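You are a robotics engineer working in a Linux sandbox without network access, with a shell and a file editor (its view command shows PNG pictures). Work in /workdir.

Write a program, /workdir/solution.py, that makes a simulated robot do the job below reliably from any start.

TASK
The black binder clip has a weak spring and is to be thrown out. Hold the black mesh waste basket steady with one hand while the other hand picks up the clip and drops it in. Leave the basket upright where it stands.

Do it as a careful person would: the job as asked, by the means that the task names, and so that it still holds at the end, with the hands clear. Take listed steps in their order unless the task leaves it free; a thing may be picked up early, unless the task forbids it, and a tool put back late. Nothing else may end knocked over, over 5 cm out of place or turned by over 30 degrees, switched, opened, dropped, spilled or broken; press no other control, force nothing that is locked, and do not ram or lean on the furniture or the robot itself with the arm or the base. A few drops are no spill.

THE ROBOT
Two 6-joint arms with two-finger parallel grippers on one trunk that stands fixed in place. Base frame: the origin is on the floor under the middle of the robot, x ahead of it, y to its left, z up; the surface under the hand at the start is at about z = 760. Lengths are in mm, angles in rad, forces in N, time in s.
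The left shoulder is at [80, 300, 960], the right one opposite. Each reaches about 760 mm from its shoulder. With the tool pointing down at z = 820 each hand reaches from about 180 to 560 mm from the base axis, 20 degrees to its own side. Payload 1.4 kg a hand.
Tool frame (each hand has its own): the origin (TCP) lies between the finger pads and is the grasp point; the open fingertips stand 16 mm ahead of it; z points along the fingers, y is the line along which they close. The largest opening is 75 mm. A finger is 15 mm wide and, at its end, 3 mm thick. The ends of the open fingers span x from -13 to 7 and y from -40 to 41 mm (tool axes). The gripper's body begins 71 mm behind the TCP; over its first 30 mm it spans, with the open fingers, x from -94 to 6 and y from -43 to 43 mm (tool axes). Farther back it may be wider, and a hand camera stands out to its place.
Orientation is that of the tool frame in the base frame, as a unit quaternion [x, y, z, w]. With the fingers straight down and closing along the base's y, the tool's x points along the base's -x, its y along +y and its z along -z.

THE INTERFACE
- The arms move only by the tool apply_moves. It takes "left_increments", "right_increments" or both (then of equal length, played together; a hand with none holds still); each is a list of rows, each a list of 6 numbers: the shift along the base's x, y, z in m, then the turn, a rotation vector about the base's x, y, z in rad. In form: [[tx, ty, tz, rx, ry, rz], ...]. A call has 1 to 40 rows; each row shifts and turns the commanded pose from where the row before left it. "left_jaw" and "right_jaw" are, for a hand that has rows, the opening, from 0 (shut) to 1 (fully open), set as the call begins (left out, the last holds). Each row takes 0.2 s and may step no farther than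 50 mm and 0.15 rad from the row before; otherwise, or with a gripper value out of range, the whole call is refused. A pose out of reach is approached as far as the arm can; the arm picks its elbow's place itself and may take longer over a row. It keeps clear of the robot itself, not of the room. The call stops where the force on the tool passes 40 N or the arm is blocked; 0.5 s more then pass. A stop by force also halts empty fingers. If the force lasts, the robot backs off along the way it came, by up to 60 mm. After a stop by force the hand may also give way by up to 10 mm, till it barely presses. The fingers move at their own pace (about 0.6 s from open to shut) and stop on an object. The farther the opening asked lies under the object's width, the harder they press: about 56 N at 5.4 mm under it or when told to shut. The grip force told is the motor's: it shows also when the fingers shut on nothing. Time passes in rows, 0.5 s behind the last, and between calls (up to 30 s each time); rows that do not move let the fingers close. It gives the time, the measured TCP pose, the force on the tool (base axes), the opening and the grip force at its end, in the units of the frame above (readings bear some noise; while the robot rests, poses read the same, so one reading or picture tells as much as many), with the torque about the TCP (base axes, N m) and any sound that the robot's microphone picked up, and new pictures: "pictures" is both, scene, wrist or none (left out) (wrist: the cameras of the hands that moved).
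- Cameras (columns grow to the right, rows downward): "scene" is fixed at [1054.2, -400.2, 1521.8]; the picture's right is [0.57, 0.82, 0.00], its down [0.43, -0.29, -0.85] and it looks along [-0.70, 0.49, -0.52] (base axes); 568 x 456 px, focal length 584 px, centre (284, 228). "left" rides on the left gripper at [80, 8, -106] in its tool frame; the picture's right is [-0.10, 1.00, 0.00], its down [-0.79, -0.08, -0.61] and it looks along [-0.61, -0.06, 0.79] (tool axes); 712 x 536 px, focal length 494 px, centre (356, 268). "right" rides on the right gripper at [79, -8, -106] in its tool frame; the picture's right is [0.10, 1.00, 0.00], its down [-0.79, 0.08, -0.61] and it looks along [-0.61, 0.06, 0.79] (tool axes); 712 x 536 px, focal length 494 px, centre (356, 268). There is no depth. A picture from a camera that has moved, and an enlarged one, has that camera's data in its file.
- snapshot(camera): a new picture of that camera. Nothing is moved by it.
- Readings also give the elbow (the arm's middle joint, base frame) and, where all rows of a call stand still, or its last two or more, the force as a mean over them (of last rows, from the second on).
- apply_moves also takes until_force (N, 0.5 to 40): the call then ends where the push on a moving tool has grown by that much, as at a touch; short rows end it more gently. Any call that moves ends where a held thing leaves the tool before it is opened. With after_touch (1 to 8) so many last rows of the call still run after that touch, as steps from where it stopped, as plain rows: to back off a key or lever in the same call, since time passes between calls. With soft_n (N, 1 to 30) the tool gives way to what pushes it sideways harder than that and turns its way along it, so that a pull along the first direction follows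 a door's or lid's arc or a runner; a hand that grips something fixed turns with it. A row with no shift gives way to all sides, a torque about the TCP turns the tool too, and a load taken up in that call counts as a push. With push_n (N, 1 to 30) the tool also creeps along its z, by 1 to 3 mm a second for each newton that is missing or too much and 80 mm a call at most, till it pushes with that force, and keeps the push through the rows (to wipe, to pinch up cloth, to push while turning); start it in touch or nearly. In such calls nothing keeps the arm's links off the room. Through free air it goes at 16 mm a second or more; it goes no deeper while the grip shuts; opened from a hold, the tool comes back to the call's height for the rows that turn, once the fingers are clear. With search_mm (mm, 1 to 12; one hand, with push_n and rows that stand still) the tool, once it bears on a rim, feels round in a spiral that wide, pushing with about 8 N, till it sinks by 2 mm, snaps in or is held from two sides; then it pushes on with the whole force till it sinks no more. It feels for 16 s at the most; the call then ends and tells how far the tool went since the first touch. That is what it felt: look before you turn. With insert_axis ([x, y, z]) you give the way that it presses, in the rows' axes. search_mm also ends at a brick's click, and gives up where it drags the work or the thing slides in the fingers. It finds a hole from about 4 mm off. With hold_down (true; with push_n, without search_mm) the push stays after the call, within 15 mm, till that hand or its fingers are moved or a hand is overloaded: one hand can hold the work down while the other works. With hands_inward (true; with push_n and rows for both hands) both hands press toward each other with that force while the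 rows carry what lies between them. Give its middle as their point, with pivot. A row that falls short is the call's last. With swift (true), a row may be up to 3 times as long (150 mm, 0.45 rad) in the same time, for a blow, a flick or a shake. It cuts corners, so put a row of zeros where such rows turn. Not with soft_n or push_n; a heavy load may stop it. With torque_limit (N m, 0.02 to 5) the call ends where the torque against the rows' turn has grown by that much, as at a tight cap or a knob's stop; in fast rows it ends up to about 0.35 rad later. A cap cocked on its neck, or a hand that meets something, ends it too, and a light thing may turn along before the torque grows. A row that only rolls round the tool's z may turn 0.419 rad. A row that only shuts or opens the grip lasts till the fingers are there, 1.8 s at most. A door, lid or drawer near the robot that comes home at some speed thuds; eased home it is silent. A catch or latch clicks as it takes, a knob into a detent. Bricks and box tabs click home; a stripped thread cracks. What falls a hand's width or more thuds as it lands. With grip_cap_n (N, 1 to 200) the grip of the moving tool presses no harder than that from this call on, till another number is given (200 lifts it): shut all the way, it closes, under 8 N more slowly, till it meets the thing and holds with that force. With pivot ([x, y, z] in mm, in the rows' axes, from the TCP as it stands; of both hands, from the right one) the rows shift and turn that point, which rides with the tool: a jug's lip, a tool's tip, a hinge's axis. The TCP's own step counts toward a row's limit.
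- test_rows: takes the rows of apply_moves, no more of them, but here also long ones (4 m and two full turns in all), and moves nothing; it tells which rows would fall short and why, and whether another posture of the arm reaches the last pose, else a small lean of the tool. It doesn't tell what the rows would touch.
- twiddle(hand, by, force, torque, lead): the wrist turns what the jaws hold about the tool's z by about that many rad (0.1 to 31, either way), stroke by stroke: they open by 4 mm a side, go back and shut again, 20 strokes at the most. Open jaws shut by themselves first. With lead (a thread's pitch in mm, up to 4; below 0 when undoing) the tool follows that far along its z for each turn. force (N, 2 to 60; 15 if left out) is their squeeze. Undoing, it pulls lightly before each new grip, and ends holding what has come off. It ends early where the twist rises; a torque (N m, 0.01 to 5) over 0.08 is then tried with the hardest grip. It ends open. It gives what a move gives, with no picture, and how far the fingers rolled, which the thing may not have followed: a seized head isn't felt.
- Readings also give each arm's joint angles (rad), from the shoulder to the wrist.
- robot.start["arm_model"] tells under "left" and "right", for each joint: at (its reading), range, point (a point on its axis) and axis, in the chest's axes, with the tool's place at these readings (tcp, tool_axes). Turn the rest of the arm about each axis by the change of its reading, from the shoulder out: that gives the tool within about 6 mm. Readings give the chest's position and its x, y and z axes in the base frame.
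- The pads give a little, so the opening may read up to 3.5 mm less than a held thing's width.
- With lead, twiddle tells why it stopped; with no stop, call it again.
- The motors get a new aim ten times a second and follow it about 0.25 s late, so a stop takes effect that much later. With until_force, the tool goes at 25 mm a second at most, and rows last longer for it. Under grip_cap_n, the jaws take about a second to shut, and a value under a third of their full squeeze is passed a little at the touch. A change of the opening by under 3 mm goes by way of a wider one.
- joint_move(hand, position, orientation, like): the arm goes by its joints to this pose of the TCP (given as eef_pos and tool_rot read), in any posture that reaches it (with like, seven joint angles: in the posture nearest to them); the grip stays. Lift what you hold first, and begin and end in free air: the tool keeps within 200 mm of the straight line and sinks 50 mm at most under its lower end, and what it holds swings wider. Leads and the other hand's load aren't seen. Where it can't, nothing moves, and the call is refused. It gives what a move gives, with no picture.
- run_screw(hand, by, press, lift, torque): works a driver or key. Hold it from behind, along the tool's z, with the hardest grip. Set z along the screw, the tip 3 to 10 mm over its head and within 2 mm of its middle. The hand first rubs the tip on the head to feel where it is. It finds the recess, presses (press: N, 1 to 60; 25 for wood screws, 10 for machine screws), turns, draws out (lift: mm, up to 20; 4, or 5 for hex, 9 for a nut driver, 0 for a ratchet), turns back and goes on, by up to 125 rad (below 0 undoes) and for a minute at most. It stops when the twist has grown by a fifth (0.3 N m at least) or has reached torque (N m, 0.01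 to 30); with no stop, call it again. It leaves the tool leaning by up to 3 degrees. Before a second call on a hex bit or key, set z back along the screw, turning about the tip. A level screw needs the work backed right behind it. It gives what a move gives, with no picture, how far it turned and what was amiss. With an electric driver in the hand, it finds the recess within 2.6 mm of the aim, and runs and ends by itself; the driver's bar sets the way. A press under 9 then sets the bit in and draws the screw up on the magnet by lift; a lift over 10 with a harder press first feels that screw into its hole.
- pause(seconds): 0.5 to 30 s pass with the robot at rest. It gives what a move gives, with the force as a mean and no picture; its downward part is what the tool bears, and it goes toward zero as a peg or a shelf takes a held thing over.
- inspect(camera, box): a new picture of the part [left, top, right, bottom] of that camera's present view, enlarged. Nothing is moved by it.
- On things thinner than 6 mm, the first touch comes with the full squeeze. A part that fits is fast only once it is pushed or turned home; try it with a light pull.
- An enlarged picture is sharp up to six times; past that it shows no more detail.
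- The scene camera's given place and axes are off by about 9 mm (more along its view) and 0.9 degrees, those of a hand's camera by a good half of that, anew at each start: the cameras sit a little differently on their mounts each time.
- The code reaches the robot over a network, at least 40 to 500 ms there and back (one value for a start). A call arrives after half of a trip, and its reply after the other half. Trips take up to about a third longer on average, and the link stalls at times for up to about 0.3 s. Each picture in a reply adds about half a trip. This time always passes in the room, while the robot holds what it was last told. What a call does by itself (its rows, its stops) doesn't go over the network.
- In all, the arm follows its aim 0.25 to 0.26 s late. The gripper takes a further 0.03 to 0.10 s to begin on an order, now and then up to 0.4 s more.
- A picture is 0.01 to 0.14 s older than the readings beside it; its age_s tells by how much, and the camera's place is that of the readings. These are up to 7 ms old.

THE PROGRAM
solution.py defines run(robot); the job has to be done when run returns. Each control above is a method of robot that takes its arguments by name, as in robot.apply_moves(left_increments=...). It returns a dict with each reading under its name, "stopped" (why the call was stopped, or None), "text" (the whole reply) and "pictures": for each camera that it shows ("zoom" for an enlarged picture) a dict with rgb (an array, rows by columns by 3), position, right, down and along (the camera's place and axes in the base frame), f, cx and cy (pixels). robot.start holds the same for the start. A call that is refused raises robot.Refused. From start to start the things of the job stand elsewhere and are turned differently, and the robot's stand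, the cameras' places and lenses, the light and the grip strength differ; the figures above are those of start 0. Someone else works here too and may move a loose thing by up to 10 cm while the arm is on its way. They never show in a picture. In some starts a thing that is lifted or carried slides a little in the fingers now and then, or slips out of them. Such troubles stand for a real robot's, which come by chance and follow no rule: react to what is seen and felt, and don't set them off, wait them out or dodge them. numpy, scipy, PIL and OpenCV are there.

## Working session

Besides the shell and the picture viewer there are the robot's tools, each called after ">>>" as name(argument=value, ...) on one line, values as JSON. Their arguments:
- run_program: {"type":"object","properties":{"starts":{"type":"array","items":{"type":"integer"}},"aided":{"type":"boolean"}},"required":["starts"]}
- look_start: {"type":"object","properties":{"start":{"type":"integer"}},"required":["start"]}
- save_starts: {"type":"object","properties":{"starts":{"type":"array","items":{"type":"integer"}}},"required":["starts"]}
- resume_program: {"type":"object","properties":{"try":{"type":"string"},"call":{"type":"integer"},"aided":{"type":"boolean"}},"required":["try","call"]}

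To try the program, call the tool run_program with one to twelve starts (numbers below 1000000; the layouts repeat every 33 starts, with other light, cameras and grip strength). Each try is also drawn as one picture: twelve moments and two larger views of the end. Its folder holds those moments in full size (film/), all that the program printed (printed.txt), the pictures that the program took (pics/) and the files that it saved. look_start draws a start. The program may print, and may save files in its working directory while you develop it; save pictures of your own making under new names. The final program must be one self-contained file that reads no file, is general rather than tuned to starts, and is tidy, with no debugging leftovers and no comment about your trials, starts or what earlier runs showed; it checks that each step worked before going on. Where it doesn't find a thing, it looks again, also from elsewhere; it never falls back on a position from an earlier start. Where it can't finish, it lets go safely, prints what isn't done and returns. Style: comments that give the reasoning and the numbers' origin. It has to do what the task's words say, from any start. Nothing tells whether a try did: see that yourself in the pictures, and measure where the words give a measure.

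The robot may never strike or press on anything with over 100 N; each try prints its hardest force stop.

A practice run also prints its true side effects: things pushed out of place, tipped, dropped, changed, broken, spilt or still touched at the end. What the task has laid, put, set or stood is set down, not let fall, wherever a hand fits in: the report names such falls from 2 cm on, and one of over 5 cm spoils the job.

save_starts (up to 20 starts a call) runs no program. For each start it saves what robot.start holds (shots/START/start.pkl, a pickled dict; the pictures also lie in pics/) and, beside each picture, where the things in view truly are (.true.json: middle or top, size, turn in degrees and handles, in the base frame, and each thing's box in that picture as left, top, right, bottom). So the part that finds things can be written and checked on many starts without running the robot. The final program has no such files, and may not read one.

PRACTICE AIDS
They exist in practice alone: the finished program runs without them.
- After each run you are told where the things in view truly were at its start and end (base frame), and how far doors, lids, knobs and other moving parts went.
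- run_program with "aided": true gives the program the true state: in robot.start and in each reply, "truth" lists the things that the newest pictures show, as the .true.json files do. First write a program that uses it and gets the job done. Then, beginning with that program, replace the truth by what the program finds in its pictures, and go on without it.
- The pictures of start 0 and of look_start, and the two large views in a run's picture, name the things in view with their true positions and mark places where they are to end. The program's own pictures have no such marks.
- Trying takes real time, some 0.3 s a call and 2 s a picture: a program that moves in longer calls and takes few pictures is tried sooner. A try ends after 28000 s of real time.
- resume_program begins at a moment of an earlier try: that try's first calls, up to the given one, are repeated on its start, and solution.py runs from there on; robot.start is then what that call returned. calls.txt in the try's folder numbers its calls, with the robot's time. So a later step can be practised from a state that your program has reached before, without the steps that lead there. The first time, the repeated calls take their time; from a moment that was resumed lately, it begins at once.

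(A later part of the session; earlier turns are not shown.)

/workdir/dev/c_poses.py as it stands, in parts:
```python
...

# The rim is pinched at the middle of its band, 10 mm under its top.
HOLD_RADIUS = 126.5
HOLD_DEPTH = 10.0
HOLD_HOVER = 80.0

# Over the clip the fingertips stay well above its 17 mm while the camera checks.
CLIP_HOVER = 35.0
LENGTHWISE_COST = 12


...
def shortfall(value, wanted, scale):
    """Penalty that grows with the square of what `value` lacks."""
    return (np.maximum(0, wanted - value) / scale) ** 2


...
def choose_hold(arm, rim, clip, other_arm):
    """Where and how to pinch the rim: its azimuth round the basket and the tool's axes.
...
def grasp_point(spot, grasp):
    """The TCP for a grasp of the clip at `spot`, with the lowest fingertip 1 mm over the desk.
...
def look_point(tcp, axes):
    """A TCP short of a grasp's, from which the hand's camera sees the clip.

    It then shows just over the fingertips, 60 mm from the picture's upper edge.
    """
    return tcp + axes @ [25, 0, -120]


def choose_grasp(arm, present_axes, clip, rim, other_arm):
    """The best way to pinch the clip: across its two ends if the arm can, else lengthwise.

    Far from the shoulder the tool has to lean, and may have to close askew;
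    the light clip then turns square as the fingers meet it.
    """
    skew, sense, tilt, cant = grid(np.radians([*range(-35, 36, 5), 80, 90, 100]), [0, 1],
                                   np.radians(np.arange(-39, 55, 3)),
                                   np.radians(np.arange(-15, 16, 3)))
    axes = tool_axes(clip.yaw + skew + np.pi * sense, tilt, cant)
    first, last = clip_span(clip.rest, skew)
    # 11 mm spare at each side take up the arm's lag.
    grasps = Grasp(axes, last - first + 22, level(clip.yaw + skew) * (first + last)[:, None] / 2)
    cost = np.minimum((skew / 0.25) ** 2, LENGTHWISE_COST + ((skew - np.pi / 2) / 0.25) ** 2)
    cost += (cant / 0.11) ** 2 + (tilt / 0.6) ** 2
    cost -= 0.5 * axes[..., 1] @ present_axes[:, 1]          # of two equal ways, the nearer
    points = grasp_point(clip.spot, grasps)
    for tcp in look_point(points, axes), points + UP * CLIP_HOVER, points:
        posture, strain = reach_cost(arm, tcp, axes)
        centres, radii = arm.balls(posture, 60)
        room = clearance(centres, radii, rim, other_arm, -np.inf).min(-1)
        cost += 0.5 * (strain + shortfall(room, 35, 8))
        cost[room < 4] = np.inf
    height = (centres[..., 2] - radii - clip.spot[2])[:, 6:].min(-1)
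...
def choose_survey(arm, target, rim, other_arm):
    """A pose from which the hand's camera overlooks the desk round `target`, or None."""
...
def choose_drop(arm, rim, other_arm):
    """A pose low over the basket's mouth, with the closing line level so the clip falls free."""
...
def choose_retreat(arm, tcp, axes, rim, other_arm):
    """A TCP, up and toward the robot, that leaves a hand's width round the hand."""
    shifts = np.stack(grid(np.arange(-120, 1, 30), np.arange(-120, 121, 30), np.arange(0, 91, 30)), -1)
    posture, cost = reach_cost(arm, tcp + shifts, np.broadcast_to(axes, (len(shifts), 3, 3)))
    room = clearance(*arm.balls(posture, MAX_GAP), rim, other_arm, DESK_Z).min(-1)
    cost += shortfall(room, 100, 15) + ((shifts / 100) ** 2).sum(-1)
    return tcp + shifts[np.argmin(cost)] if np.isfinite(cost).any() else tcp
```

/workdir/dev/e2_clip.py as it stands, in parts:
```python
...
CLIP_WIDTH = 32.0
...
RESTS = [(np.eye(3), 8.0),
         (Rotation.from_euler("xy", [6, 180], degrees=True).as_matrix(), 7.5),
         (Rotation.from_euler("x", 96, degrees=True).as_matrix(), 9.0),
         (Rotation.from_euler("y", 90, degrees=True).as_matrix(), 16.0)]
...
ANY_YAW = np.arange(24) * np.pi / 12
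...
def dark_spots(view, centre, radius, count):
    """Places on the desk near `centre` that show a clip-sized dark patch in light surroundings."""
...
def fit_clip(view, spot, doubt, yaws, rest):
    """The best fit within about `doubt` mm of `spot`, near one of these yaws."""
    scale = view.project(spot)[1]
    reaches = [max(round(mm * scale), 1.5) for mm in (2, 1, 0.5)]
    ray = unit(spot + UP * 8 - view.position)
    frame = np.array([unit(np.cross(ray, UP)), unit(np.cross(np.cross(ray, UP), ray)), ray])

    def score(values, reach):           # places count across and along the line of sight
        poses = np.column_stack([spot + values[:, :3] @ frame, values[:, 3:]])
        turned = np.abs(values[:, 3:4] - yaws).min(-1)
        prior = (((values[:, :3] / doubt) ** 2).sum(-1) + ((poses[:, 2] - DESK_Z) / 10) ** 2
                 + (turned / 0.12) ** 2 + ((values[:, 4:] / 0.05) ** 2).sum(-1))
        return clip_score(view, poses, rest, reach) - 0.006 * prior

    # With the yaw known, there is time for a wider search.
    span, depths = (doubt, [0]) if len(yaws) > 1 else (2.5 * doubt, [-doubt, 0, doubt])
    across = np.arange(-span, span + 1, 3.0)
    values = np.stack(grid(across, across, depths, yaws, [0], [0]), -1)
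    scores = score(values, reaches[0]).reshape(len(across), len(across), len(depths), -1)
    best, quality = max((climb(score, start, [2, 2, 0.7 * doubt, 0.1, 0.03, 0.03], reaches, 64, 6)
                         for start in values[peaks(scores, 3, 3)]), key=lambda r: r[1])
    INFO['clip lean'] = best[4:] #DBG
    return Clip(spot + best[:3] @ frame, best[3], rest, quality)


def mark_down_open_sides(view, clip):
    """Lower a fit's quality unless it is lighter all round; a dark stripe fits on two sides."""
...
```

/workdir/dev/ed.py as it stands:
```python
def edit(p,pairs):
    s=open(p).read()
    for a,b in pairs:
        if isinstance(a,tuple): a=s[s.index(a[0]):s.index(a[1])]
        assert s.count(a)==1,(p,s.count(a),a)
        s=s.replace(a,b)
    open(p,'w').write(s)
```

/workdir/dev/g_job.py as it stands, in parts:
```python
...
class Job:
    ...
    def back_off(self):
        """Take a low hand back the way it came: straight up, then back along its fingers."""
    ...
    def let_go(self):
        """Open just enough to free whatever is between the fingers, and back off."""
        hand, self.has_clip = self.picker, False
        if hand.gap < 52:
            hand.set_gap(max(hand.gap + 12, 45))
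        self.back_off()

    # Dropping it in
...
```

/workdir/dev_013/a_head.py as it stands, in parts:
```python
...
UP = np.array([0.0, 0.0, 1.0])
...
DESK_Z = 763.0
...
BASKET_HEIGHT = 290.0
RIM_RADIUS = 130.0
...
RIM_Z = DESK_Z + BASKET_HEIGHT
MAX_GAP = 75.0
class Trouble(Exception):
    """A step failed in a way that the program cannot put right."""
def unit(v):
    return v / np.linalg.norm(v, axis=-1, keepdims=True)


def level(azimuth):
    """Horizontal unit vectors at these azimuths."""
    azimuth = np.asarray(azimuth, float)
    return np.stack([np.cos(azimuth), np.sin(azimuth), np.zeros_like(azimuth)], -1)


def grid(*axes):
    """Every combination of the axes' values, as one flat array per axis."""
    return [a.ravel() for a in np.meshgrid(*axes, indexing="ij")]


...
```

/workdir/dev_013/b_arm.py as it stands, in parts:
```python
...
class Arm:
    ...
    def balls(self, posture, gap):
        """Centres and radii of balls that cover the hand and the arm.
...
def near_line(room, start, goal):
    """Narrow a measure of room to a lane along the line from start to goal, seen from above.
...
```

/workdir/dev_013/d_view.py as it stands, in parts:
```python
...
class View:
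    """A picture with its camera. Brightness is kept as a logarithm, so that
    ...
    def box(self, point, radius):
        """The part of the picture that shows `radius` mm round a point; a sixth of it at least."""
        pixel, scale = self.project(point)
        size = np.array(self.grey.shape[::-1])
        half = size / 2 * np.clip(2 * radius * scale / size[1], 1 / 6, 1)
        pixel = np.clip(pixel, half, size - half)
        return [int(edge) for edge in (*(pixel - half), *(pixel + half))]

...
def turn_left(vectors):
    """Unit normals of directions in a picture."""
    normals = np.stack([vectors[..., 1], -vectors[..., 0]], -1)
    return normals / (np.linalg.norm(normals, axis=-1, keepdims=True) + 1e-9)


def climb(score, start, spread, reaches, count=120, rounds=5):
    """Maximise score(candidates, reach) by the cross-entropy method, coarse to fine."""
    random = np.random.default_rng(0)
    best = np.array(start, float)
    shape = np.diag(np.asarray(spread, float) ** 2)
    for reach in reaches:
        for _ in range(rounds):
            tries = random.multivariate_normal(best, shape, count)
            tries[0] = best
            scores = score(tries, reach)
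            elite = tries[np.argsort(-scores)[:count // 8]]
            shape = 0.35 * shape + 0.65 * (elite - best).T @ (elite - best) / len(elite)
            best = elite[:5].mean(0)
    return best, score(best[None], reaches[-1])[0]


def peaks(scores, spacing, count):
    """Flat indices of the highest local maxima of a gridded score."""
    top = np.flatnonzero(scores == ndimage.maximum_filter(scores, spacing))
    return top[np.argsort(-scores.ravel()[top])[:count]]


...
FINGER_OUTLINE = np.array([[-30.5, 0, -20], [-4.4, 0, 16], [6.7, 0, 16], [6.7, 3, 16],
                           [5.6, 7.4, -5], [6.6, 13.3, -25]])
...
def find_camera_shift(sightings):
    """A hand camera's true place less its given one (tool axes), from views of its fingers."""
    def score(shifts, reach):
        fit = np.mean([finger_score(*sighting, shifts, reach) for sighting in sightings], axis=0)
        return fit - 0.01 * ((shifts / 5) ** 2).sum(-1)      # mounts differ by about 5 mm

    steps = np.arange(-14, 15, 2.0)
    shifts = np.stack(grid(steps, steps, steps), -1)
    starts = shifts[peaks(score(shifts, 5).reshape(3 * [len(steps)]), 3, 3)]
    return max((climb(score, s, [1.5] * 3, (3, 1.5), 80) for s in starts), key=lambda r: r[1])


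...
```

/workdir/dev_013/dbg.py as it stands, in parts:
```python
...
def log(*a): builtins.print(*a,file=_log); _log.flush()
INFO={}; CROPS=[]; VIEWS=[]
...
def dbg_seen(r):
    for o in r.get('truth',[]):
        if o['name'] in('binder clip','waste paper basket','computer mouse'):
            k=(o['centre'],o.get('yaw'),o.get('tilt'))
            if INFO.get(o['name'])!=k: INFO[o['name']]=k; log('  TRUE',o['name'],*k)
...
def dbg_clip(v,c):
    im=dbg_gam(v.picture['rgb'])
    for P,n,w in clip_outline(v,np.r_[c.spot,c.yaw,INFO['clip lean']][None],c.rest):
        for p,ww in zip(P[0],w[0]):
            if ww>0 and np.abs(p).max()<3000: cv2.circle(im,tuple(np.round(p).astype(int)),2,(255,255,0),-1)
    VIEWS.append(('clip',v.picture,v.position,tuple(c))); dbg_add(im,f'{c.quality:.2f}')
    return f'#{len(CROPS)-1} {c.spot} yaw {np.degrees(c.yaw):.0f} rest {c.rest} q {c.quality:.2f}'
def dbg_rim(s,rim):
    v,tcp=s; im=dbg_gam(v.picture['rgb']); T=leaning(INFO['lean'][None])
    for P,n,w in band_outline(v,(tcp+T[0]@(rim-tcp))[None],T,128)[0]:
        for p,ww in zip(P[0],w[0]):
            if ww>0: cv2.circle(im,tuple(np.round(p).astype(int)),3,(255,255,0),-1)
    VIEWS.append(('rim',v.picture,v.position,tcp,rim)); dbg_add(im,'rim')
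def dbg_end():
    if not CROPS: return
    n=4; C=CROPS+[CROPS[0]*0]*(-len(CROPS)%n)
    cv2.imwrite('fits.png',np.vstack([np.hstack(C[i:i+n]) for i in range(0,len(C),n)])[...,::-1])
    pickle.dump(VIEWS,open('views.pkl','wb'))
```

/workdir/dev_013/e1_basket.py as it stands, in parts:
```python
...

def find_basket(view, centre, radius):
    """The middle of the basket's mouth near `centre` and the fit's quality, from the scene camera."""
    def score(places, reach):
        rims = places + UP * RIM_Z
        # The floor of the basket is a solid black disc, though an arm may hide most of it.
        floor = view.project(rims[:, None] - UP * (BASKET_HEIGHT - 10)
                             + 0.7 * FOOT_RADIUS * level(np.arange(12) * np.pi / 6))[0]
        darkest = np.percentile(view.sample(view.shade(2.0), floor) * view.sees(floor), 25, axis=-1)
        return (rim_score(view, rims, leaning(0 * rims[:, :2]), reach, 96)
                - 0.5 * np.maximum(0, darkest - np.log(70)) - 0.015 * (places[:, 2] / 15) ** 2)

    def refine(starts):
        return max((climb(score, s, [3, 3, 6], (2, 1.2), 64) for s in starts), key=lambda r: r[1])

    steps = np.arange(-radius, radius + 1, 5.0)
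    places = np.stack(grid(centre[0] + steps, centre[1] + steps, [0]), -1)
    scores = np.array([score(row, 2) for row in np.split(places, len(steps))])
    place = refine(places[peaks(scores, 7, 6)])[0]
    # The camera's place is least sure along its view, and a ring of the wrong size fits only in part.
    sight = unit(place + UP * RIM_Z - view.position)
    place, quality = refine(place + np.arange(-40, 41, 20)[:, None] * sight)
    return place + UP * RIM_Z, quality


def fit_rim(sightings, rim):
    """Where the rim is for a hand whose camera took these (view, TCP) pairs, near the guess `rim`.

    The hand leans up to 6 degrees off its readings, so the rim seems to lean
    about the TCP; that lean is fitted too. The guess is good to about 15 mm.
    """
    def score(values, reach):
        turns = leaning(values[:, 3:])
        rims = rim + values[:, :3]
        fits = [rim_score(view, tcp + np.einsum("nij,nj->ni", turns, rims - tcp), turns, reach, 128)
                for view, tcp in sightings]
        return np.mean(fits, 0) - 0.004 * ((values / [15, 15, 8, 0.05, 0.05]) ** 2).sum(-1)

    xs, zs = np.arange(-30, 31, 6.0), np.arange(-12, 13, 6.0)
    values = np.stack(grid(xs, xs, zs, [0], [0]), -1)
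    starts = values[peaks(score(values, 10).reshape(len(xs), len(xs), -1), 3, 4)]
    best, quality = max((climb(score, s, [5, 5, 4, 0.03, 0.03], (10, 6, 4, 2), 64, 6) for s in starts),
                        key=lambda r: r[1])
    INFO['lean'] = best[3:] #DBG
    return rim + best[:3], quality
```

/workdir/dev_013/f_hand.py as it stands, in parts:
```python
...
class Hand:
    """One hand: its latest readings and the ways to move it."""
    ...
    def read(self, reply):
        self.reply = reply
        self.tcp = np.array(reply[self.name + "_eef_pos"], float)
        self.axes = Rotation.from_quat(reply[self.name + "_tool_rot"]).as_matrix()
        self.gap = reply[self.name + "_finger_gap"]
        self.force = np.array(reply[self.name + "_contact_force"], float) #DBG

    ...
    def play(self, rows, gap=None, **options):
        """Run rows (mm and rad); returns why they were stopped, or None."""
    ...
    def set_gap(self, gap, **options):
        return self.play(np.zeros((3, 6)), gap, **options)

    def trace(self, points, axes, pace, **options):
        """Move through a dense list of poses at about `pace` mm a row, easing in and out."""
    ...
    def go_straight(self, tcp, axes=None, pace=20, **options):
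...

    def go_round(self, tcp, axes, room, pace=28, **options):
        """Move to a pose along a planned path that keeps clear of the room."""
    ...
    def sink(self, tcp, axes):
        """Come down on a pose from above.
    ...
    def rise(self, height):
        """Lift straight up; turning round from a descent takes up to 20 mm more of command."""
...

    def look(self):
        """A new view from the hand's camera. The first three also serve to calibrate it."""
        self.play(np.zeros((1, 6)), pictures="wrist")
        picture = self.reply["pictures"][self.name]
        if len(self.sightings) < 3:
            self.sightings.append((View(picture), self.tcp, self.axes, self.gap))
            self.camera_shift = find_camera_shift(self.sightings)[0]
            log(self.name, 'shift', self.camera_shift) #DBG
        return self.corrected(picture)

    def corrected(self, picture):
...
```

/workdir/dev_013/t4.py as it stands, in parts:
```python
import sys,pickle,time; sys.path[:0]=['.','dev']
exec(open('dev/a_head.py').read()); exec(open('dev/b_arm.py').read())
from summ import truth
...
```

```bash
cd /workdir && python3 - <<'EOF'
exec(open('dev/ed.py').read())
edit('dev/c_poses.py',[
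("LENGTHWISE_COST = 12\n",""),
("np.radians([*range(-35, 36, 5), 80, 90, 100])","np.radians([*range(-35, 36, 5), 90])"),
('''    cost = np.minimum((skew / 0.25) ** 2, LENGTHWISE_COST + ((skew - np.pi / 2) / 0.25) ** 2)
    cost += (cant / 0.11) ** 2 + (tilt / 0.6) ** 2
''','''    cost = np.minimum((skew / 0.25) ** 2, 15) + (cant / 0.11) ** 2 + (tilt / 0.6) ** 2
'''),
('''    """The best way to pinch the clip: across its two ends if the arm can, else lengthwise.

    Far from the shoulder the tool has to lean, and may have to close askew;
    the light clip then turns square as the fingers meet it.
''','''    """The best way to pinch the clip across its two ends.

    Far from the shoulder the tool has to lean, and may have to close askew;
    the light clip then turns square as the fingers meet it. The last resort is
    to pinch it lengthwise, from its back to the tip of its handles.
'''),
])
edit('dev/g_job.py',[
('''        hand, self.has_clip = self.picker, False
        if hand.gap < 52:
            hand.set_gap(max(hand.gap + 12, 45))
        self.back_off()
''','''        if self.has_clip or self.picker.gap < 40:
            self.picker.set_gap(np.clip(self.picker.gap + 12, 45, MAX_GAP))
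        self.has_clip = False
        self.back_off()
'''),
])
edit('dev/d_view.py',[
('''    return max((climb(score, s, [1.5] * 3, (3, 1.5), 80) for s in starts), key=lambda r: r[1])
''','''    return climb(score, starts, [1.5] * 3, (3, 1.5), 80)[0]
'''),
(("def climb(","def peaks("),'''def climb(score, starts, spread, reaches, count, rounds=5):
    """Maximise score(candidates, reach) from each start; returns the best candidate and its score.

    The search is the cross-entropy method, from coarse to fine reaches.
    """
    tops = []
    for best in np.array(starts, float):
        random = np.random.default_rng(0)
        shape = np.diag(np.asarray(spread, float) ** 2)
        for reach in np.repeat(reaches, rounds).tolist():
            tries = random.multivariate_normal(best, shape, count)
            tries[0] = best
            elite = tries[np.argsort(-score(tries, reach))[:count // 8]]
            shape = 0.35 * shape + 0.65 * (elite - best).T @ (elite - best) / len(elite)
            best = elite[:5].mean(0)
        tops.append(best)
    scores = score(np.array(tops), reaches[-1])
    return tops[np.argmax(scores)], scores.max()


'''),
])
edit('dev/f_hand.py',[("find_camera_shift(self.sightings)[0]","find_camera_shift(self.sightings)")])
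edit('dev/e1_basket.py',[
('''    def refine(starts):
        return max((climb(score, s, [3, 3, 6], (2, 1.2), 64) for s in starts), key=lambda r: r[1])

''',''),
("    place = refine(places[peaks(scores, 7, 6)])[0]\n","    place = climb(score, places[peaks(scores, 7, 6)], [3, 3, 6], (2, 1.2), 64)[0]\n"),
('''    # The camera's place is least sure along its view, and a ring of the wrong size fits only in part.
    sight = unit(place + UP * RIM_Z - view.position)
    place, quality = refine(place + np.arange(-40, 41, 20)[:, None] * sight)
''','''    # The camera's place is least sure along its view, so other distances are tried as well.
    starts = place + np.arange(-40, 41, 20)[:, None] * unit(place + UP * RIM_Z - view.position)
    place, quality = climb(score, starts, [3, 3, 6], (2, 1.2), 64)
'''),
('''    best, quality = max((climb(score, s, [5, 5, 4, 0.03, 0.03], (10, 6, 4, 2), 64, 6) for s in starts),
                        key=lambda r: r[1])
''','''    best, quality = climb(score, starts, [5, 5, 4, 0.03, 0.03], (10, 6, 4, 2), 64, 6)
'''),
])
edit('dev/e2_clip.py',[
('''    best, quality = max((climb(score, start, [2, 2, 0.7 * doubt, 0.1, 0.03, 0.03], reaches, 64, 6)
                         for start in values[peaks(scores, 3, 3)]), key=lambda r: r[1])
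''','''    spread = [2, 2, 0.7 * doubt, 0.1, 0.03, 0.03]
    best, quality = climb(score, values[peaks(scores, 3, 3)], spread, reaches, 64, 6)
'''),
])
EOF
cat > final.sh <<'EOF'
#!/bin/bash
# tidy build: no debug part, no debug lines
cd /workdir/dev; for f in a_head b_arm c_poses d_view e1_basket e2_clip f_hand g_job; do grep -v '#DBG$' $f.py; echo; echo; done | python3 -c "
import sys,re
s=sys.stdin.read(); s=re.sub(r'\n{4,}','\n\n\n',s).rstrip()+'\n'; open('/workdir/${1:-solution.py}','w').write(s)"
python3 -m py_compile /workdir/${1:-solution.py}
EOF
chmod +x final.sh; ./final.sh final_try.py; wc -l final_try.py; awk 'length>100{print FILENAME": "FNR": "length}' final_try.py | wc -l; awk 'length>100{print FNR": "$0}' final_try.py; python3 -m pyflakes final_try.py 2>&1 | head; grep -n 'DBG\|INFO\|dbg\|log(' final_try.py
```

```text
1245 final_try.py
24
197:         return np.minimum(room(centres, radii), 65 - 0.3 * np.linalg.norm(aside, axis=-1)[..., None])
352:     cost += shortfall(room, 50, 8) + shortfall(sight, 50, 15) + (tilt / 0.4) ** 2 + ((far - 390) / 80) ** 2
380:     shifts = np.stack(grid(np.arange(-120, 1, 30), np.arange(-120, 121, 30), np.arange(0, 91, 30)), -1)
430:             thin = cv2.Canny(np.int16(1000 * dx), np.int16(1000 * dy), 200, 200, L2gradient=True) > 0
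525:     parts = [(np.vstack([FINGER_OUTLINE, foot]) + [0, gap / 2, 0]) * [1, side, 1] for side in (-1, 1)]
553:     across = (pixels * turn_left(np.roll(middle, -1, 1) - np.roll(middle, 1, 1))[:, :, None]).sum(-1)
581:     rough = np.tanh(np.abs(shade - np.roll(shade, 1, 1)) / 0.25) + 2 * np.maximum(0, shade - np.log(120))
592:     """The middle of the basket's mouth near `centre` and the fit's quality, from the scene camera."""
659:     marks = [np.linspace(first, last, int(np.linalg.norm(last - first) / 4) + 2) for first, last in lines]
660:     return np.vstack([(m[1:] + m[:-1]) / 2 for m in marks]), np.vstack([np.diff(m, axis=0) for m in marks])
687:         hit = hit | ((np.abs(share - 0.5) <= 0.5) & (np.abs(eye[..., 0] + reach * x) <= CLIP_WIDTH / 2))
715:     """The share of the clip's outline, light outside and dark inside, and of its wires that shows."""
722:     evidence = (np.tanh(1.5 * body) * lengths).sum(-1) + 0.4 * (np.tanh(1.5 * wire) * wire_lengths).sum(-1)
772:     weakest = np.min(facing @ contrast / facing.sum(-1))         # over 0.3 for a clip that lies free
908: CLIP_GLIMPSED = 0.33         # from desk level, partly behind a finger; the bare desk scores under 0.2
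985:             picture = self.robot.inspect(camera=camera, box=view.box(guess.spot, 65))["pictures"]["zoom"]
990:         return max((find for find in finds if find.quality > CLIP_FOUND), key=quality_of, default=None)
1012:         return list(self.rim - UP * BASKET_HEIGHT + 260 * level(np.radians([90, 135, 45, -90, -135, -45])))
1050:         if hand.go_round(grip_point() + UP * HOLD_HOVER, axes, self.room(hand), gap=MAX_GAP) or not rim_is_there():
1064:             hand.go_straight(hand.tcp - UP * 9)       # 2 to 3 N on the soft arm keep the basket down
1099:         """Bring the hand's camera before the clip. Returns the grasp, or None if the clip is gone."""
1201:             if attempt and attempt % 2 == 0:          # what failed twice is seen from elsewhere first
1210:             if not self.clip and left_at_mouth:       # it fell over the mouth and is not on the desk
1226:             hand.go_straight(choose_retreat(hand.arm, hand.tcp, hand.axes, self.rim, self.others(hand)))
python3.13: No module named pyflakes
418:            self.blurs[blur] = np.log(cv2.GaussianBlur(self.grey, (0, 0), blur) + 8)
428:            shade = np.log(cv2.GaussianBlur(self.grey, (0, 0), 1.2) + 40)     # 40 mutes dark grain
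581:    rough = np.tanh(np.abs(shade - np.roll(shade, 1, 1)) / 0.25) + 2 * np.maximum(0, shade - np.log(120))
600:                - 0.5 * np.maximum(0, darkest - np.log(70)) - 0.015 * (places[:, 2] / 15) ** 2)
```

```bash
cd /workdir && cat > dev/g_job.py <<'EOF'
# ------------------------------------------------------------------- the job

# A fit's quality is the share of the model's outline that shows. Clutter can match
# about a quarter of a rim and half of a clip, so a find has to do better than that.
RIM_FOUND = 0.27
CLIP_FOUND = 0.55
# Where the clip is expected, less will do; least at desk level, where a finger hides part of it.
CLIP_FOLLOWED = 0.45
CLIP_GLIMPSED = 0.33

# Shut on nothing, the fingers read 0; the thinnest thing to be gripped is the 6.5 mm band.
EMPTY_GAP = 3.0


def best_fit(clips):
    return max(clips, key=lambda clip: clip.quality, default=None)


class Job:
    """The steps of the job, and what is known of the two things."""

    def __init__(self, robot):
        self.robot = robot
        self.hands = [Hand(robot, "left"), Hand(robot, "right")]
        self.picker, self.holder = self.hands
        self.rim = None              # the middle of the basket's mouth, as the hands find it
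        self.scene_rim = None        # the same, as the scene camera sees it
        self.clip = None
        self.picked_at = None        # the pose in which the clip was last pinched
        self.has_clip = False

    def others(self, hand):
        return next(other for other in self.hands if other is not hand).balls()

    def room(self, hand):
        """The measure of free space for a hand's paths; the floor clears low things on the desk."""
        return partial(clearance, rim=self.rim, other_arm=self.others(hand), floor=DESK_Z + 15)

    def scene(self):
        reply = self.robot.snapshot(camera="scene")
        dbg_seen(reply) #DBG
        return View(reply["pictures"]["scene"])

    # Finding things

    def find_things(self):
        self.find_basket()
        self.clip = self.find_clip(self.hands, self.round_basket())
        if not self.clip:
            raise Trouble("the clip is not to be seen")
        if self.clip.spot[1] < self.rim[1]:           # each hand works on its own side
            self.picker, self.holder = self.holder, self.picker

    def find_basket(self):
        """Search all that the arms can reach. Where that fails, an arm may be in the way."""
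        for hand in None, *self.hands:
            if hand:
                hand.go_straight(hand.tcp + [-70, 0.3 * hand.tcp[1], 40])
            self.scene_rim, quality = search_rim(self.scene(), [500, 0], 400)
            log('basket', self.scene_rim, f'{quality:.2f}') #DBG
            if quality > RIM_FOUND:
                self.rim = np.append(self.scene_rim[:2], RIM_Z)
                return
        raise Trouble("the basket is not to be seen")

    def basket_shift(self):
        """How far the basket has slid, by the scene camera, whose errors stay the same.

        The basket stays on the desk, so a change in height is the fit's own doubt
        along the line of sight and is taken out. None if the rim is not seen.
        """
        view = self.scene()
        rim, quality = search_rim(view, self.scene_rim, 130)
        shift, sight = rim - self.scene_rim, rim - view.position
        log('basket again', shift - sight * shift[2] / sight[2], f'{quality:.2f}') #DBG
        return shift - sight * shift[2] / sight[2] if quality > RIM_FOUND else None

    def fit_any_way(self, view, spot):
        """The best fit near `spot` at any yaw. Once lifted, the clip may have fallen any way up."""
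        rests = range(len(RESTS)) if self.picked_at else [0]
        return best_fit(fit_clip(view, spot, 6, ANY_YAW, rest) for rest in rests)

    def spot_clip(self, hand, centre, radius):
        """Search with a hand's camera (None: the scene camera), enlarging the likeliest spots."""
        camera, view = (hand.name, hand.look()) if hand else ("scene", self.scene())
        guesses = [self.fit_any_way(view, spot) for spot in dark_spots(view, centre, radius, 14)]
        finds = []
        for guess in sorted(guesses, key=lambda clip: -clip.quality)[:3]:
            if guess.quality < CLIP_GLIMPSED:
                break
            reply = self.robot.inspect(camera=camera, box=view.box(guess.spot, 65))
            picture = reply["pictures"]["zoom"]
            zoom = hand.corrected(picture) if hand else View(picture)
            finds.append(mark_down_open_sides(zoom, self.fit_any_way(zoom, guess.spot)))
            log('spot', hand and hand.name, f'{guess.quality:.2f}', dbg_clip(zoom, finds[-1])) #DBG
            if finds[-1].quality > CLIP_FOUND + 0.07:         # too clear to be bettered
                break
        return best_fit(find for find in finds if find.quality > CLIP_FOUND)

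    def survey(self, hand, place):
        """Search the desk round `place` from over it."""
        pose = choose_survey(hand.arm, place, self.rim, self.others(hand))
        if not pose:
            return None
        hand.go_round(*pose, self.room(hand), gap=MAX_GAP)
        return self.spot_clip(hand, place, 200)

    def find_clip(self, hands, places):
        """Look with the scene camera, then with `hands` from over each of `places`."""
        clip = self.spot_clip(None, self.rim, 450)
        for place, hand in product(places, hands):
            if clip:
                break
            if len(hands) == 1 or (place[1] >= self.rim[1]) == (hand.name == "left"):
                clip = self.survey(hand, place) or self.spot_clip(None, self.rim, 450)
        return clip

    def round_basket(self):
        """Places on the desk round the basket, leaving out the far side."""
        azimuths = np.radians([90, 135, 45, -90, -135, -45])
        return list(self.rim - UP * BASKET_HEIGHT + 2 * RIM_RADIUS * level(azimuths))

    def find_clip_again(self, last):
        """Search for a clip that has been moved or has slipped, beginning under `last`."""
        last = np.append(last[:2], DESK_Z)
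        return (self.spot_clip(self.picker, last, 150)
                or self.find_clip([self.picker], [last, *self.round_basket()]))

    def follow_clip(self, doubt, least_quality=CLIP_FOLLOWED, any_way=False):
        """Renew the clip's place from the picking hand's camera; False if it is not there."""
        view = self.picker.look()
        dbg_seen(self.picker.reply) #DBG
        clip = fit_clip(view, self.clip.spot, doubt, [self.clip.yaw], self.clip.rest)
        if any_way:
            clip = best_fit([clip, self.fit_any_way(view, clip.spot)])
        log('follow', clip.spot - self.clip.spot, dbg_clip(view, clip)) #DBG
        if clip.quality > least_quality:
            self.clip = clip
        return clip.quality > least_quality

    # Holding the basket

    def follow_rim(self, sightings):
        """Renew the rim's place from the holding hand's camera; False if the basket was moved."""
        shift = self.basket_shift()
        if shift is not None and np.linalg.norm(shift) > 12:          # some five pixels
            self.rim, self.scene_rim = self.rim + shift, self.scene_rim + shift
            return False
        sightings.append((self.holder.look(), self.holder.tcp))
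        rim, quality = fit_rim(sightings[-2:], self.rim)
        log('rim', rim, rim - self.rim, f'{quality:.2f}', np.degrees(INFO['lean'])); dbg_rim(sightings[-1], rim) #DBG
        if quality > RIM_FOUND:
            self.rim = rim
        return True

    def try_hold(self):
        """Come down over the rim in three stages, looking at each, and pinch it."""
        hand, sightings = self.holder, []
        azimuth, axes = choose_hold(hand.arm, self.rim, self.clip.spot, self.others(hand))
        outward = level(azimuth)
        grip = outward * HOLD_RADIUS - UP * HOLD_DEPTH                # from the mouth's middle
        stages = [partial(hand.go_round, room=self.room(hand), gap=MAX_GAP),
                  hand.go_straight, hand.sink]
        for move, height in zip(stages, [HOLD_HOVER, HOLD_HOVER / 2, 0]):
            if move(self.rim + grip + UP * height, axes) or not self.follow_rim(sightings):
                return False
        # Centred on the wall, the fingers do not drag the basket as they shut.
        miss = self.rim + grip - hand.tcp
        miss = outward * (miss @ outward) + UP * min(miss[2], 0)
        log('hold miss', miss) #DBG
        if np.linalg.norm(miss) > 4:
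            hand.sink(hand.tcp + miss, axes)
        hand.set_gap(0, grip_cap_n=15)                # firm, but too little to bend the mesh
        if self.basket_is_held():
            hand.go_straight(hand.tcp - UP * 9)       # 2 to 3 N from the soft arm keep it down
        return self.basket_is_held()

    def basket_is_held(self):
        """The band is 6.5 mm thick; fingers that meet it askew stay wider."""
        return EMPTY_GAP < self.holder.gap < 22

    def hold_basket(self):
        for _ in range(5):
            if self.try_hold():
                return
            self.release_basket()
        raise Trouble("the rim could not be gripped")

    def keep_hold(self):
        """Every reply tells of both hands: take the rim again if it has been lost."""
        self.holder.read(self.picker.reply)
        if not self.basket_is_held():
            self.release_basket()
            self.hold_basket()

    def release_basket(self):
        """Open, and if the hand is at the rim, lift it straight off."""
        hand = self.holder
        hand.set_gap(MAX_GAP)
        depth = self.rim[2] + HOLD_HOVER - HOLD_DEPTH - hand.tcp[2]
        if 10 < depth < HOLD_HOVER + 50:
            hand.rise(depth)

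    # Picking up the clip

    def plan_grasp(self):
        hand = self.picker
        return choose_grasp(hand.arm, hand.axes, self.clip, self.rim, self.others(hand))

    def face_clip(self):
        """Bring the hand's camera before the clip. Returns the grasp; None if the clip is gone."""
        hand = self.picker
        grasp = self.plan_grasp()
        for doubt in 15, 8, 8:                        # the scene camera's, then the hand's own
            expected = self.clip.spot
            tcp = look_point(grasp_point(expected, grasp), grasp.axes)
            if hand.go_round(tcp, grasp.axes, self.room(hand), gap=grasp.gap):
                return None
            if not self.follow_clip(doubt, any_way=True):
                return None
            # What is left is small enough to be made up on the straight way in.
            grasp = self.plan_grasp()
            turn = Rotation.from_matrix(grasp.axes @ hand.axes.T).magnitude()
            if np.linalg.norm(self.clip.spot - expected) < 35 and turn < 0.3:
                return grasp
        return None

    def try_pick(self):
        """Pinch the clip, once the camera shows it between the fingers."""
        hand = self.picker
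        grasp = self.face_clip()
        if not grasp:
            return False
        for _ in range(3):
            hover = grasp_point(self.clip.spot, grasp) + UP * CLIP_HOVER
            if hand.go_straight(hover, grasp.axes, gap=grasp.gap) or not self.follow_clip(6):
                return False
            hand.sink(grasp_point(self.clip.spot, grasp), grasp.axes)
            if not self.follow_clip(4, CLIP_GLIMPSED):
                return False
            miss = hand.tcp - grasp_point(self.clip.spot, grasp._replace(axes=hand.axes))
            across = unit(hand.axes[:, 1] * [1, 1, 0])
            log(f'grasp miss across {miss @ across:.1f} along {miss @ np.cross(UP, across):.1f} height {miss[2]:.1f}') #DBG
            # The limits are the opening's spare, half a finger's width and half the body's height.
            if abs(miss @ across) < 12 and abs(miss @ np.cross(UP, across)) < 7 and miss[2] < 9:
                self.keep_hold()
                self.picked_at = hand.tcp, hand.axes
                return self.pinch()
            hand.rise(CLIP_HOVER)
        return False

    def pinch(self):
        """Shut the picking hand with its full force; True if something is in it."""
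        self.picker.set_gap(0, grip_cap_n=200)
        self.has_clip = self.picker.gap > EMPTY_GAP
        return self.has_clip

    def back_off(self):
        """Take a low hand back the way it came: straight up, then back along its fingers."""
        hand = self.picker
        if hand.tcp[2] < DESK_Z + 90:
            # The TCP hovers 15 mm over the fingertips, and friction leaves it 12 mm short.
            hover = np.append(hand.tcp[:2], max(hand.tcp[2], DESK_Z + CLIP_HOVER + 27))
            way = np.array([hand.tcp, hover, hover - 15 * UP - 85 * hand.axes[:, 2]])
            hand.trace(way, np.array(3 * [hand.axes]), pace=14)

    def let_go(self):
        """Open just enough to free whatever is between the fingers, and back off."""
        if self.has_clip or self.picker.gap < 40:
            self.picker.set_gap(np.clip(self.picker.gap + 12, 45, MAX_GAP))
        self.has_clip = False
        self.back_off()

    # Dropping it in

    def off_mouth(self):
        """How far the picking hand is outside the rim, seen from above."""
        return np.linalg.norm((self.picker.tcp - self.rim)[:2]) - RIM_RADIUS

    def carry(self):
        """Bring the clip over the basket's mouth; False if it slips out on the way."""
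        hand = self.picker
        self.back_off()
        for _ in range(3):
            if not self.pinch():
                return False
            tcp, axes = choose_drop(hand.arm, self.rim, self.others(hand))
            stopped = hand.go_round(tcp, axes, near_line(self.room(hand), hand.tcp, tcp))
            self.keep_hold()
            if not stopped and self.off_mouth() < -40:        # the handles reach out 40 mm
                return self.pinch()
        if self.pinch():
            raise Trouble("the way to the basket is blocked")
        return False

    def let_fall(self):
        """Open over the mouth; True once the clip is heard to land. A roll frees it if it hangs."""
        hand, self.has_clip = self.picker, False
        roll = np.append([0, 0, 0], 0.12 * hand.axes[:, 2])
        for rows in np.zeros((4, 6)), [roll, -roll, -roll, roll, 0 * roll]:
            hand.play(rows, MAX_GAP)
            if "thud" in hand.reply["text"]:
                return True
        return False

    def throw_out_clip(self):
        """Pick, carry and drop. A clip that is moved or slips is sought and picked up again."""
        for attempt in range(12):
            if attempt and attempt % 2 == 0:          # after two misses, see it from elsewhere
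                self.clip = self.survey(self.picker, self.clip.spot) or self.clip
            last, left_at_mouth = self.clip.spot, False
            if self.try_pick():
                if self.carry() and self.let_fall():
                    return
                last, left_at_mouth = self.picker.tcp, self.off_mouth() < 0
            self.let_go()
            self.clip = self.find_clip_again(last)
            if not self.clip and left_at_mouth:       # it fell over the mouth and is not outside
                return
            if not self.clip:
                raise Trouble("the clip is not to be seen")
        raise Trouble("the clip could not be brought into the basket")

    # Finishing

    def put_back(self):
        """Lower the clip to where it was picked up."""
        hand, (tcp, axes) = self.picker, self.picked_at
        hand.go_round(look_point(tcp, axes), axes, self.room(hand))
        hand.go_straight(tcp + UP * CLIP_HOVER, axes)
        hand.sink(tcp, axes)

    def retreat(self, hand):
        hand.go_straight(choose_retreat(hand.arm, hand.tcp, hand.axes, self.rim, self.others(hand)))

    def withdraw(self):
        """Leave both hands empty and in free air; the basket is let go last, and checked."""
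        if self.has_clip:
            self.put_back()
        self.let_go()
        self.retreat(self.picker)
        self.release_basket()
        self.retreat(self.holder)
        shift = self.basket_shift()
        if shift is None or np.linalg.norm(shift) > 50:
            raise Trouble("the basket is not seen upright in its place")


def run(robot):
    job = Job(robot)
    try:
        job.find_things()
        job.hold_basket()
        job.throw_out_clip()
        print("The clip is in the basket.")
    except (Trouble, robot.Refused) as trouble:
        print("Not done: the clip is not in the basket, because", trouble)
    try:
        if job.rim is not None:
            job.withdraw()
    except (Trouble, robot.Refused) as trouble:
        print("Not finished cleanly:", trouble)
    dbg_end() #DBG
EOF
python3 - <<'EOF'
exec(open('dev/ed.py').read())
edit('dev/b_arm.py',[
('''        return np.minimum(room(centres, radii), 65 - 0.3 * np.linalg.norm(aside, axis=-1)[..., None])
''','''        width = 65 - 0.3 * np.linalg.norm(aside, axis=-1)     # cramped from 33 mm aside on
        return np.minimum(room(centres, radii), width[..., None])
'''),
])
edit('dev/c_poses.py',[
('''    cost += shortfall(room, 50, 8) + shortfall(sight, 50, 15) + (tilt / 0.4) ** 2 + ((far - 390) / 80) ** 2
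''','''    cost += shortfall(room, 50, 8) + shortfall(sight, 50, 15)
    cost += (tilt / 0.4) ** 2 + ((far - 390) / 80) ** 2
'''),
('''    shifts = np.stack(grid(np.arange(-120, 1, 30), np.arange(-120, 121, 30), np.arange(0, 91, 30)), -1)
''','''    shifts = np.stack(grid(range(-120, 1, 30), range(-120, 121, 30), range(0, 91, 30)), -1)
'''),
('''# The rim is pinched at''','''# Each choice scores a grid of candidates and takes the cheapest. Every term of a cost is a
# deviation over the amount of it that is thought harmless, squared.

# The rim is pinched at'''),
('''HOLD_HOVER = 80.0
''','''HOLD_HOVER = 80.0            # clears the rim by more than the scene camera's error and the sag
'''),
])
edit('dev/d_view.py',[
('''            thin = cv2.Canny(np.int16(1000 * dx), np.int16(1000 * dy), 200, 200, L2gradient=True) > 0
''','''            thin = cv2.Canny(*np.int16([1000 * dx, 1000 * dy]), 200, 200, L2gradient=True) > 0
'''),
('''    parts = [(np.vstack([FINGER_OUTLINE, foot]) + [0, gap / 2, 0]) * [1, side, 1] for side in (-1, 1)]
    parts.append(np.stack(grid([-94, -35], [-70, 70], [-55, -70]), -1))
    for part in parts:
''','''    finger = np.vstack([FINGER_OUTLINE, foot]) + [0, gap / 2, 0]
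    slide = np.stack(grid([-94, -35], [-70, 70], [-55, -70]), -1)
    for part in finger, finger * [1, -1, 1], slide:
'''),
])
edit('dev/e1_basket.py',[
('''    across = (pixels * turn_left(np.roll(middle, -1, 1) - np.roll(middle, 1, 1))[:, :, None]).sum(-1)
''','''    normals = turn_left(np.roll(middle, -1, 1) - np.roll(middle, 1, 1))
    across = (pixels * normals[:, :, None]).sum(-1)
'''),
('''    rough = np.tanh(np.abs(shade - np.roll(shade, 1, 1)) / 0.25) + 2 * np.maximum(0, shade - np.log(120))
''','''    rough = np.tanh(np.abs(shade - np.roll(shade, 1, 1)) / 0.25)
    rough += 2 * np.maximum(0, shade - np.log(120))        # too light for black paint
'''),
('''def find_basket(view, centre, radius):
    """The middle of the basket's mouth near `centre` and the fit's quality, from the scene camera."""
''','''def search_rim(view, centre, radius):
    """The middle of the basket's mouth near `centre` in a scene picture, and the fit's quality."""
'''),
])
edit('dev/e2_clip.py',[
('''    marks = [np.linspace(first, last, int(np.linalg.norm(last - first) / 4) + 2) for first, last in lines]
    return np.vstack([(m[1:] + m[:-1]) / 2 for m in marks]), np.vstack([np.diff(m, axis=0) for m in marks])
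''','''    marks = [np.linspace(a, b, int(np.linalg.norm(b - a) / 4) + 2) for a, b in lines]
    return (np.vstack([(m[1:] + m[:-1]) / 2 for m in marks]),
            np.vstack([m[1:] - m[:-1] for m in marks]))
'''),
('''        hit = hit | ((np.abs(share - 0.5) <= 0.5) & (np.abs(eye[..., 0] + reach * x) <= CLIP_WIDTH / 2))
''','''        between_ends = np.abs(eye[..., 0] + reach * x) <= CLIP_WIDTH / 2
        hit = hit | (between_ends & (np.abs(share - 0.5) <= 0.5))
'''),
('''    """The share of the clip's outline, light outside and dark inside, and of its wires that shows."""
''','''    """The share that shows of the body's outline (dark inside) and of the fainter wires."""
'''),
('''    evidence = (np.tanh(1.5 * body) * lengths).sum(-1) + 0.4 * (np.tanh(1.5 * wire) * wire_lengths).sum(-1)
    return evidence / (lengths.sum(-1) + 0.4 * wire_lengths.sum(-1))
''','''    weights = np.hstack([lengths, 0.4 * wire_lengths])
    return (np.tanh(1.5 * np.hstack([body, wire])) * weights).sum(-1) / weights.sum(-1)
'''),
('''    weakest = np.min(facing @ contrast / facing.sum(-1))         # over 0.3 for a clip that lies free
''','''    weakest = np.min(facing @ contrast / facing.sum(-1))       # over 0.3 if the clip lies free
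'''),
])
EOF
sed -i 's/find_basket(/search_rim(/' dev/t2[0-3].py; ./final.sh final_try.py; awk 'length>100{print FNR": "$0}' final_try.py; python3 - <<'EOF'
import ast,builtins,symtable
src=open('/workdir/final_try.py').read(); t=ast.parse(src)
top=symtable.symtable(src,'x','exec'); defined={s.get_name() for s in top.get_symbols() if s.is_assigned() or s.is_imported() or s.is_namespace()}
def walk(tb):
    for s in tb.get_symbols():
        if s.is_global() and s.is_referenced() and s.get_name() not in defined and not hasattr(builtins,s.get_name()): print('UNDEFINED',s.get_name(),tb.get_name())
        if tb.get_type()=='function' and s.is_local() and not s.is_referenced() and not s.is_parameter() and s.get_name()!='_' and not any(s.get_name() in c.get_frees() for c in tb.get_children() if c.get_type()=='function'): print('unused local',s.get_name(),tb.get_name())
    for c in tb.get_children(): walk(c)
walk(top)
import re
for n in defined|{f.name for f in ast.walk(t) if isinstance(f,ast.FunctionDef)}:
    if len(re.findall(r'\b'+n+r'\b',src))<2: print('unused',n)
EOF
```

```text
unused local elbow balls
unused local end balls
unused local half balls
unused local strength edges
unused local angle edges
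unused local turns score
unused local rims score
unused local scale fit_clip
unused run
```

```bash
cd /workdir && sed -i 's/# firm, but too little to bend the mesh/# a light pinch is enough to steady it/' dev/g_job.py && ./final.sh && md5sum solution.py && grep -n -i 'dbg\|truth\|pickle\|open(' solution.py
```

```text
542c3c6a82b127ebe10f97515fea04a4  solution.py
```

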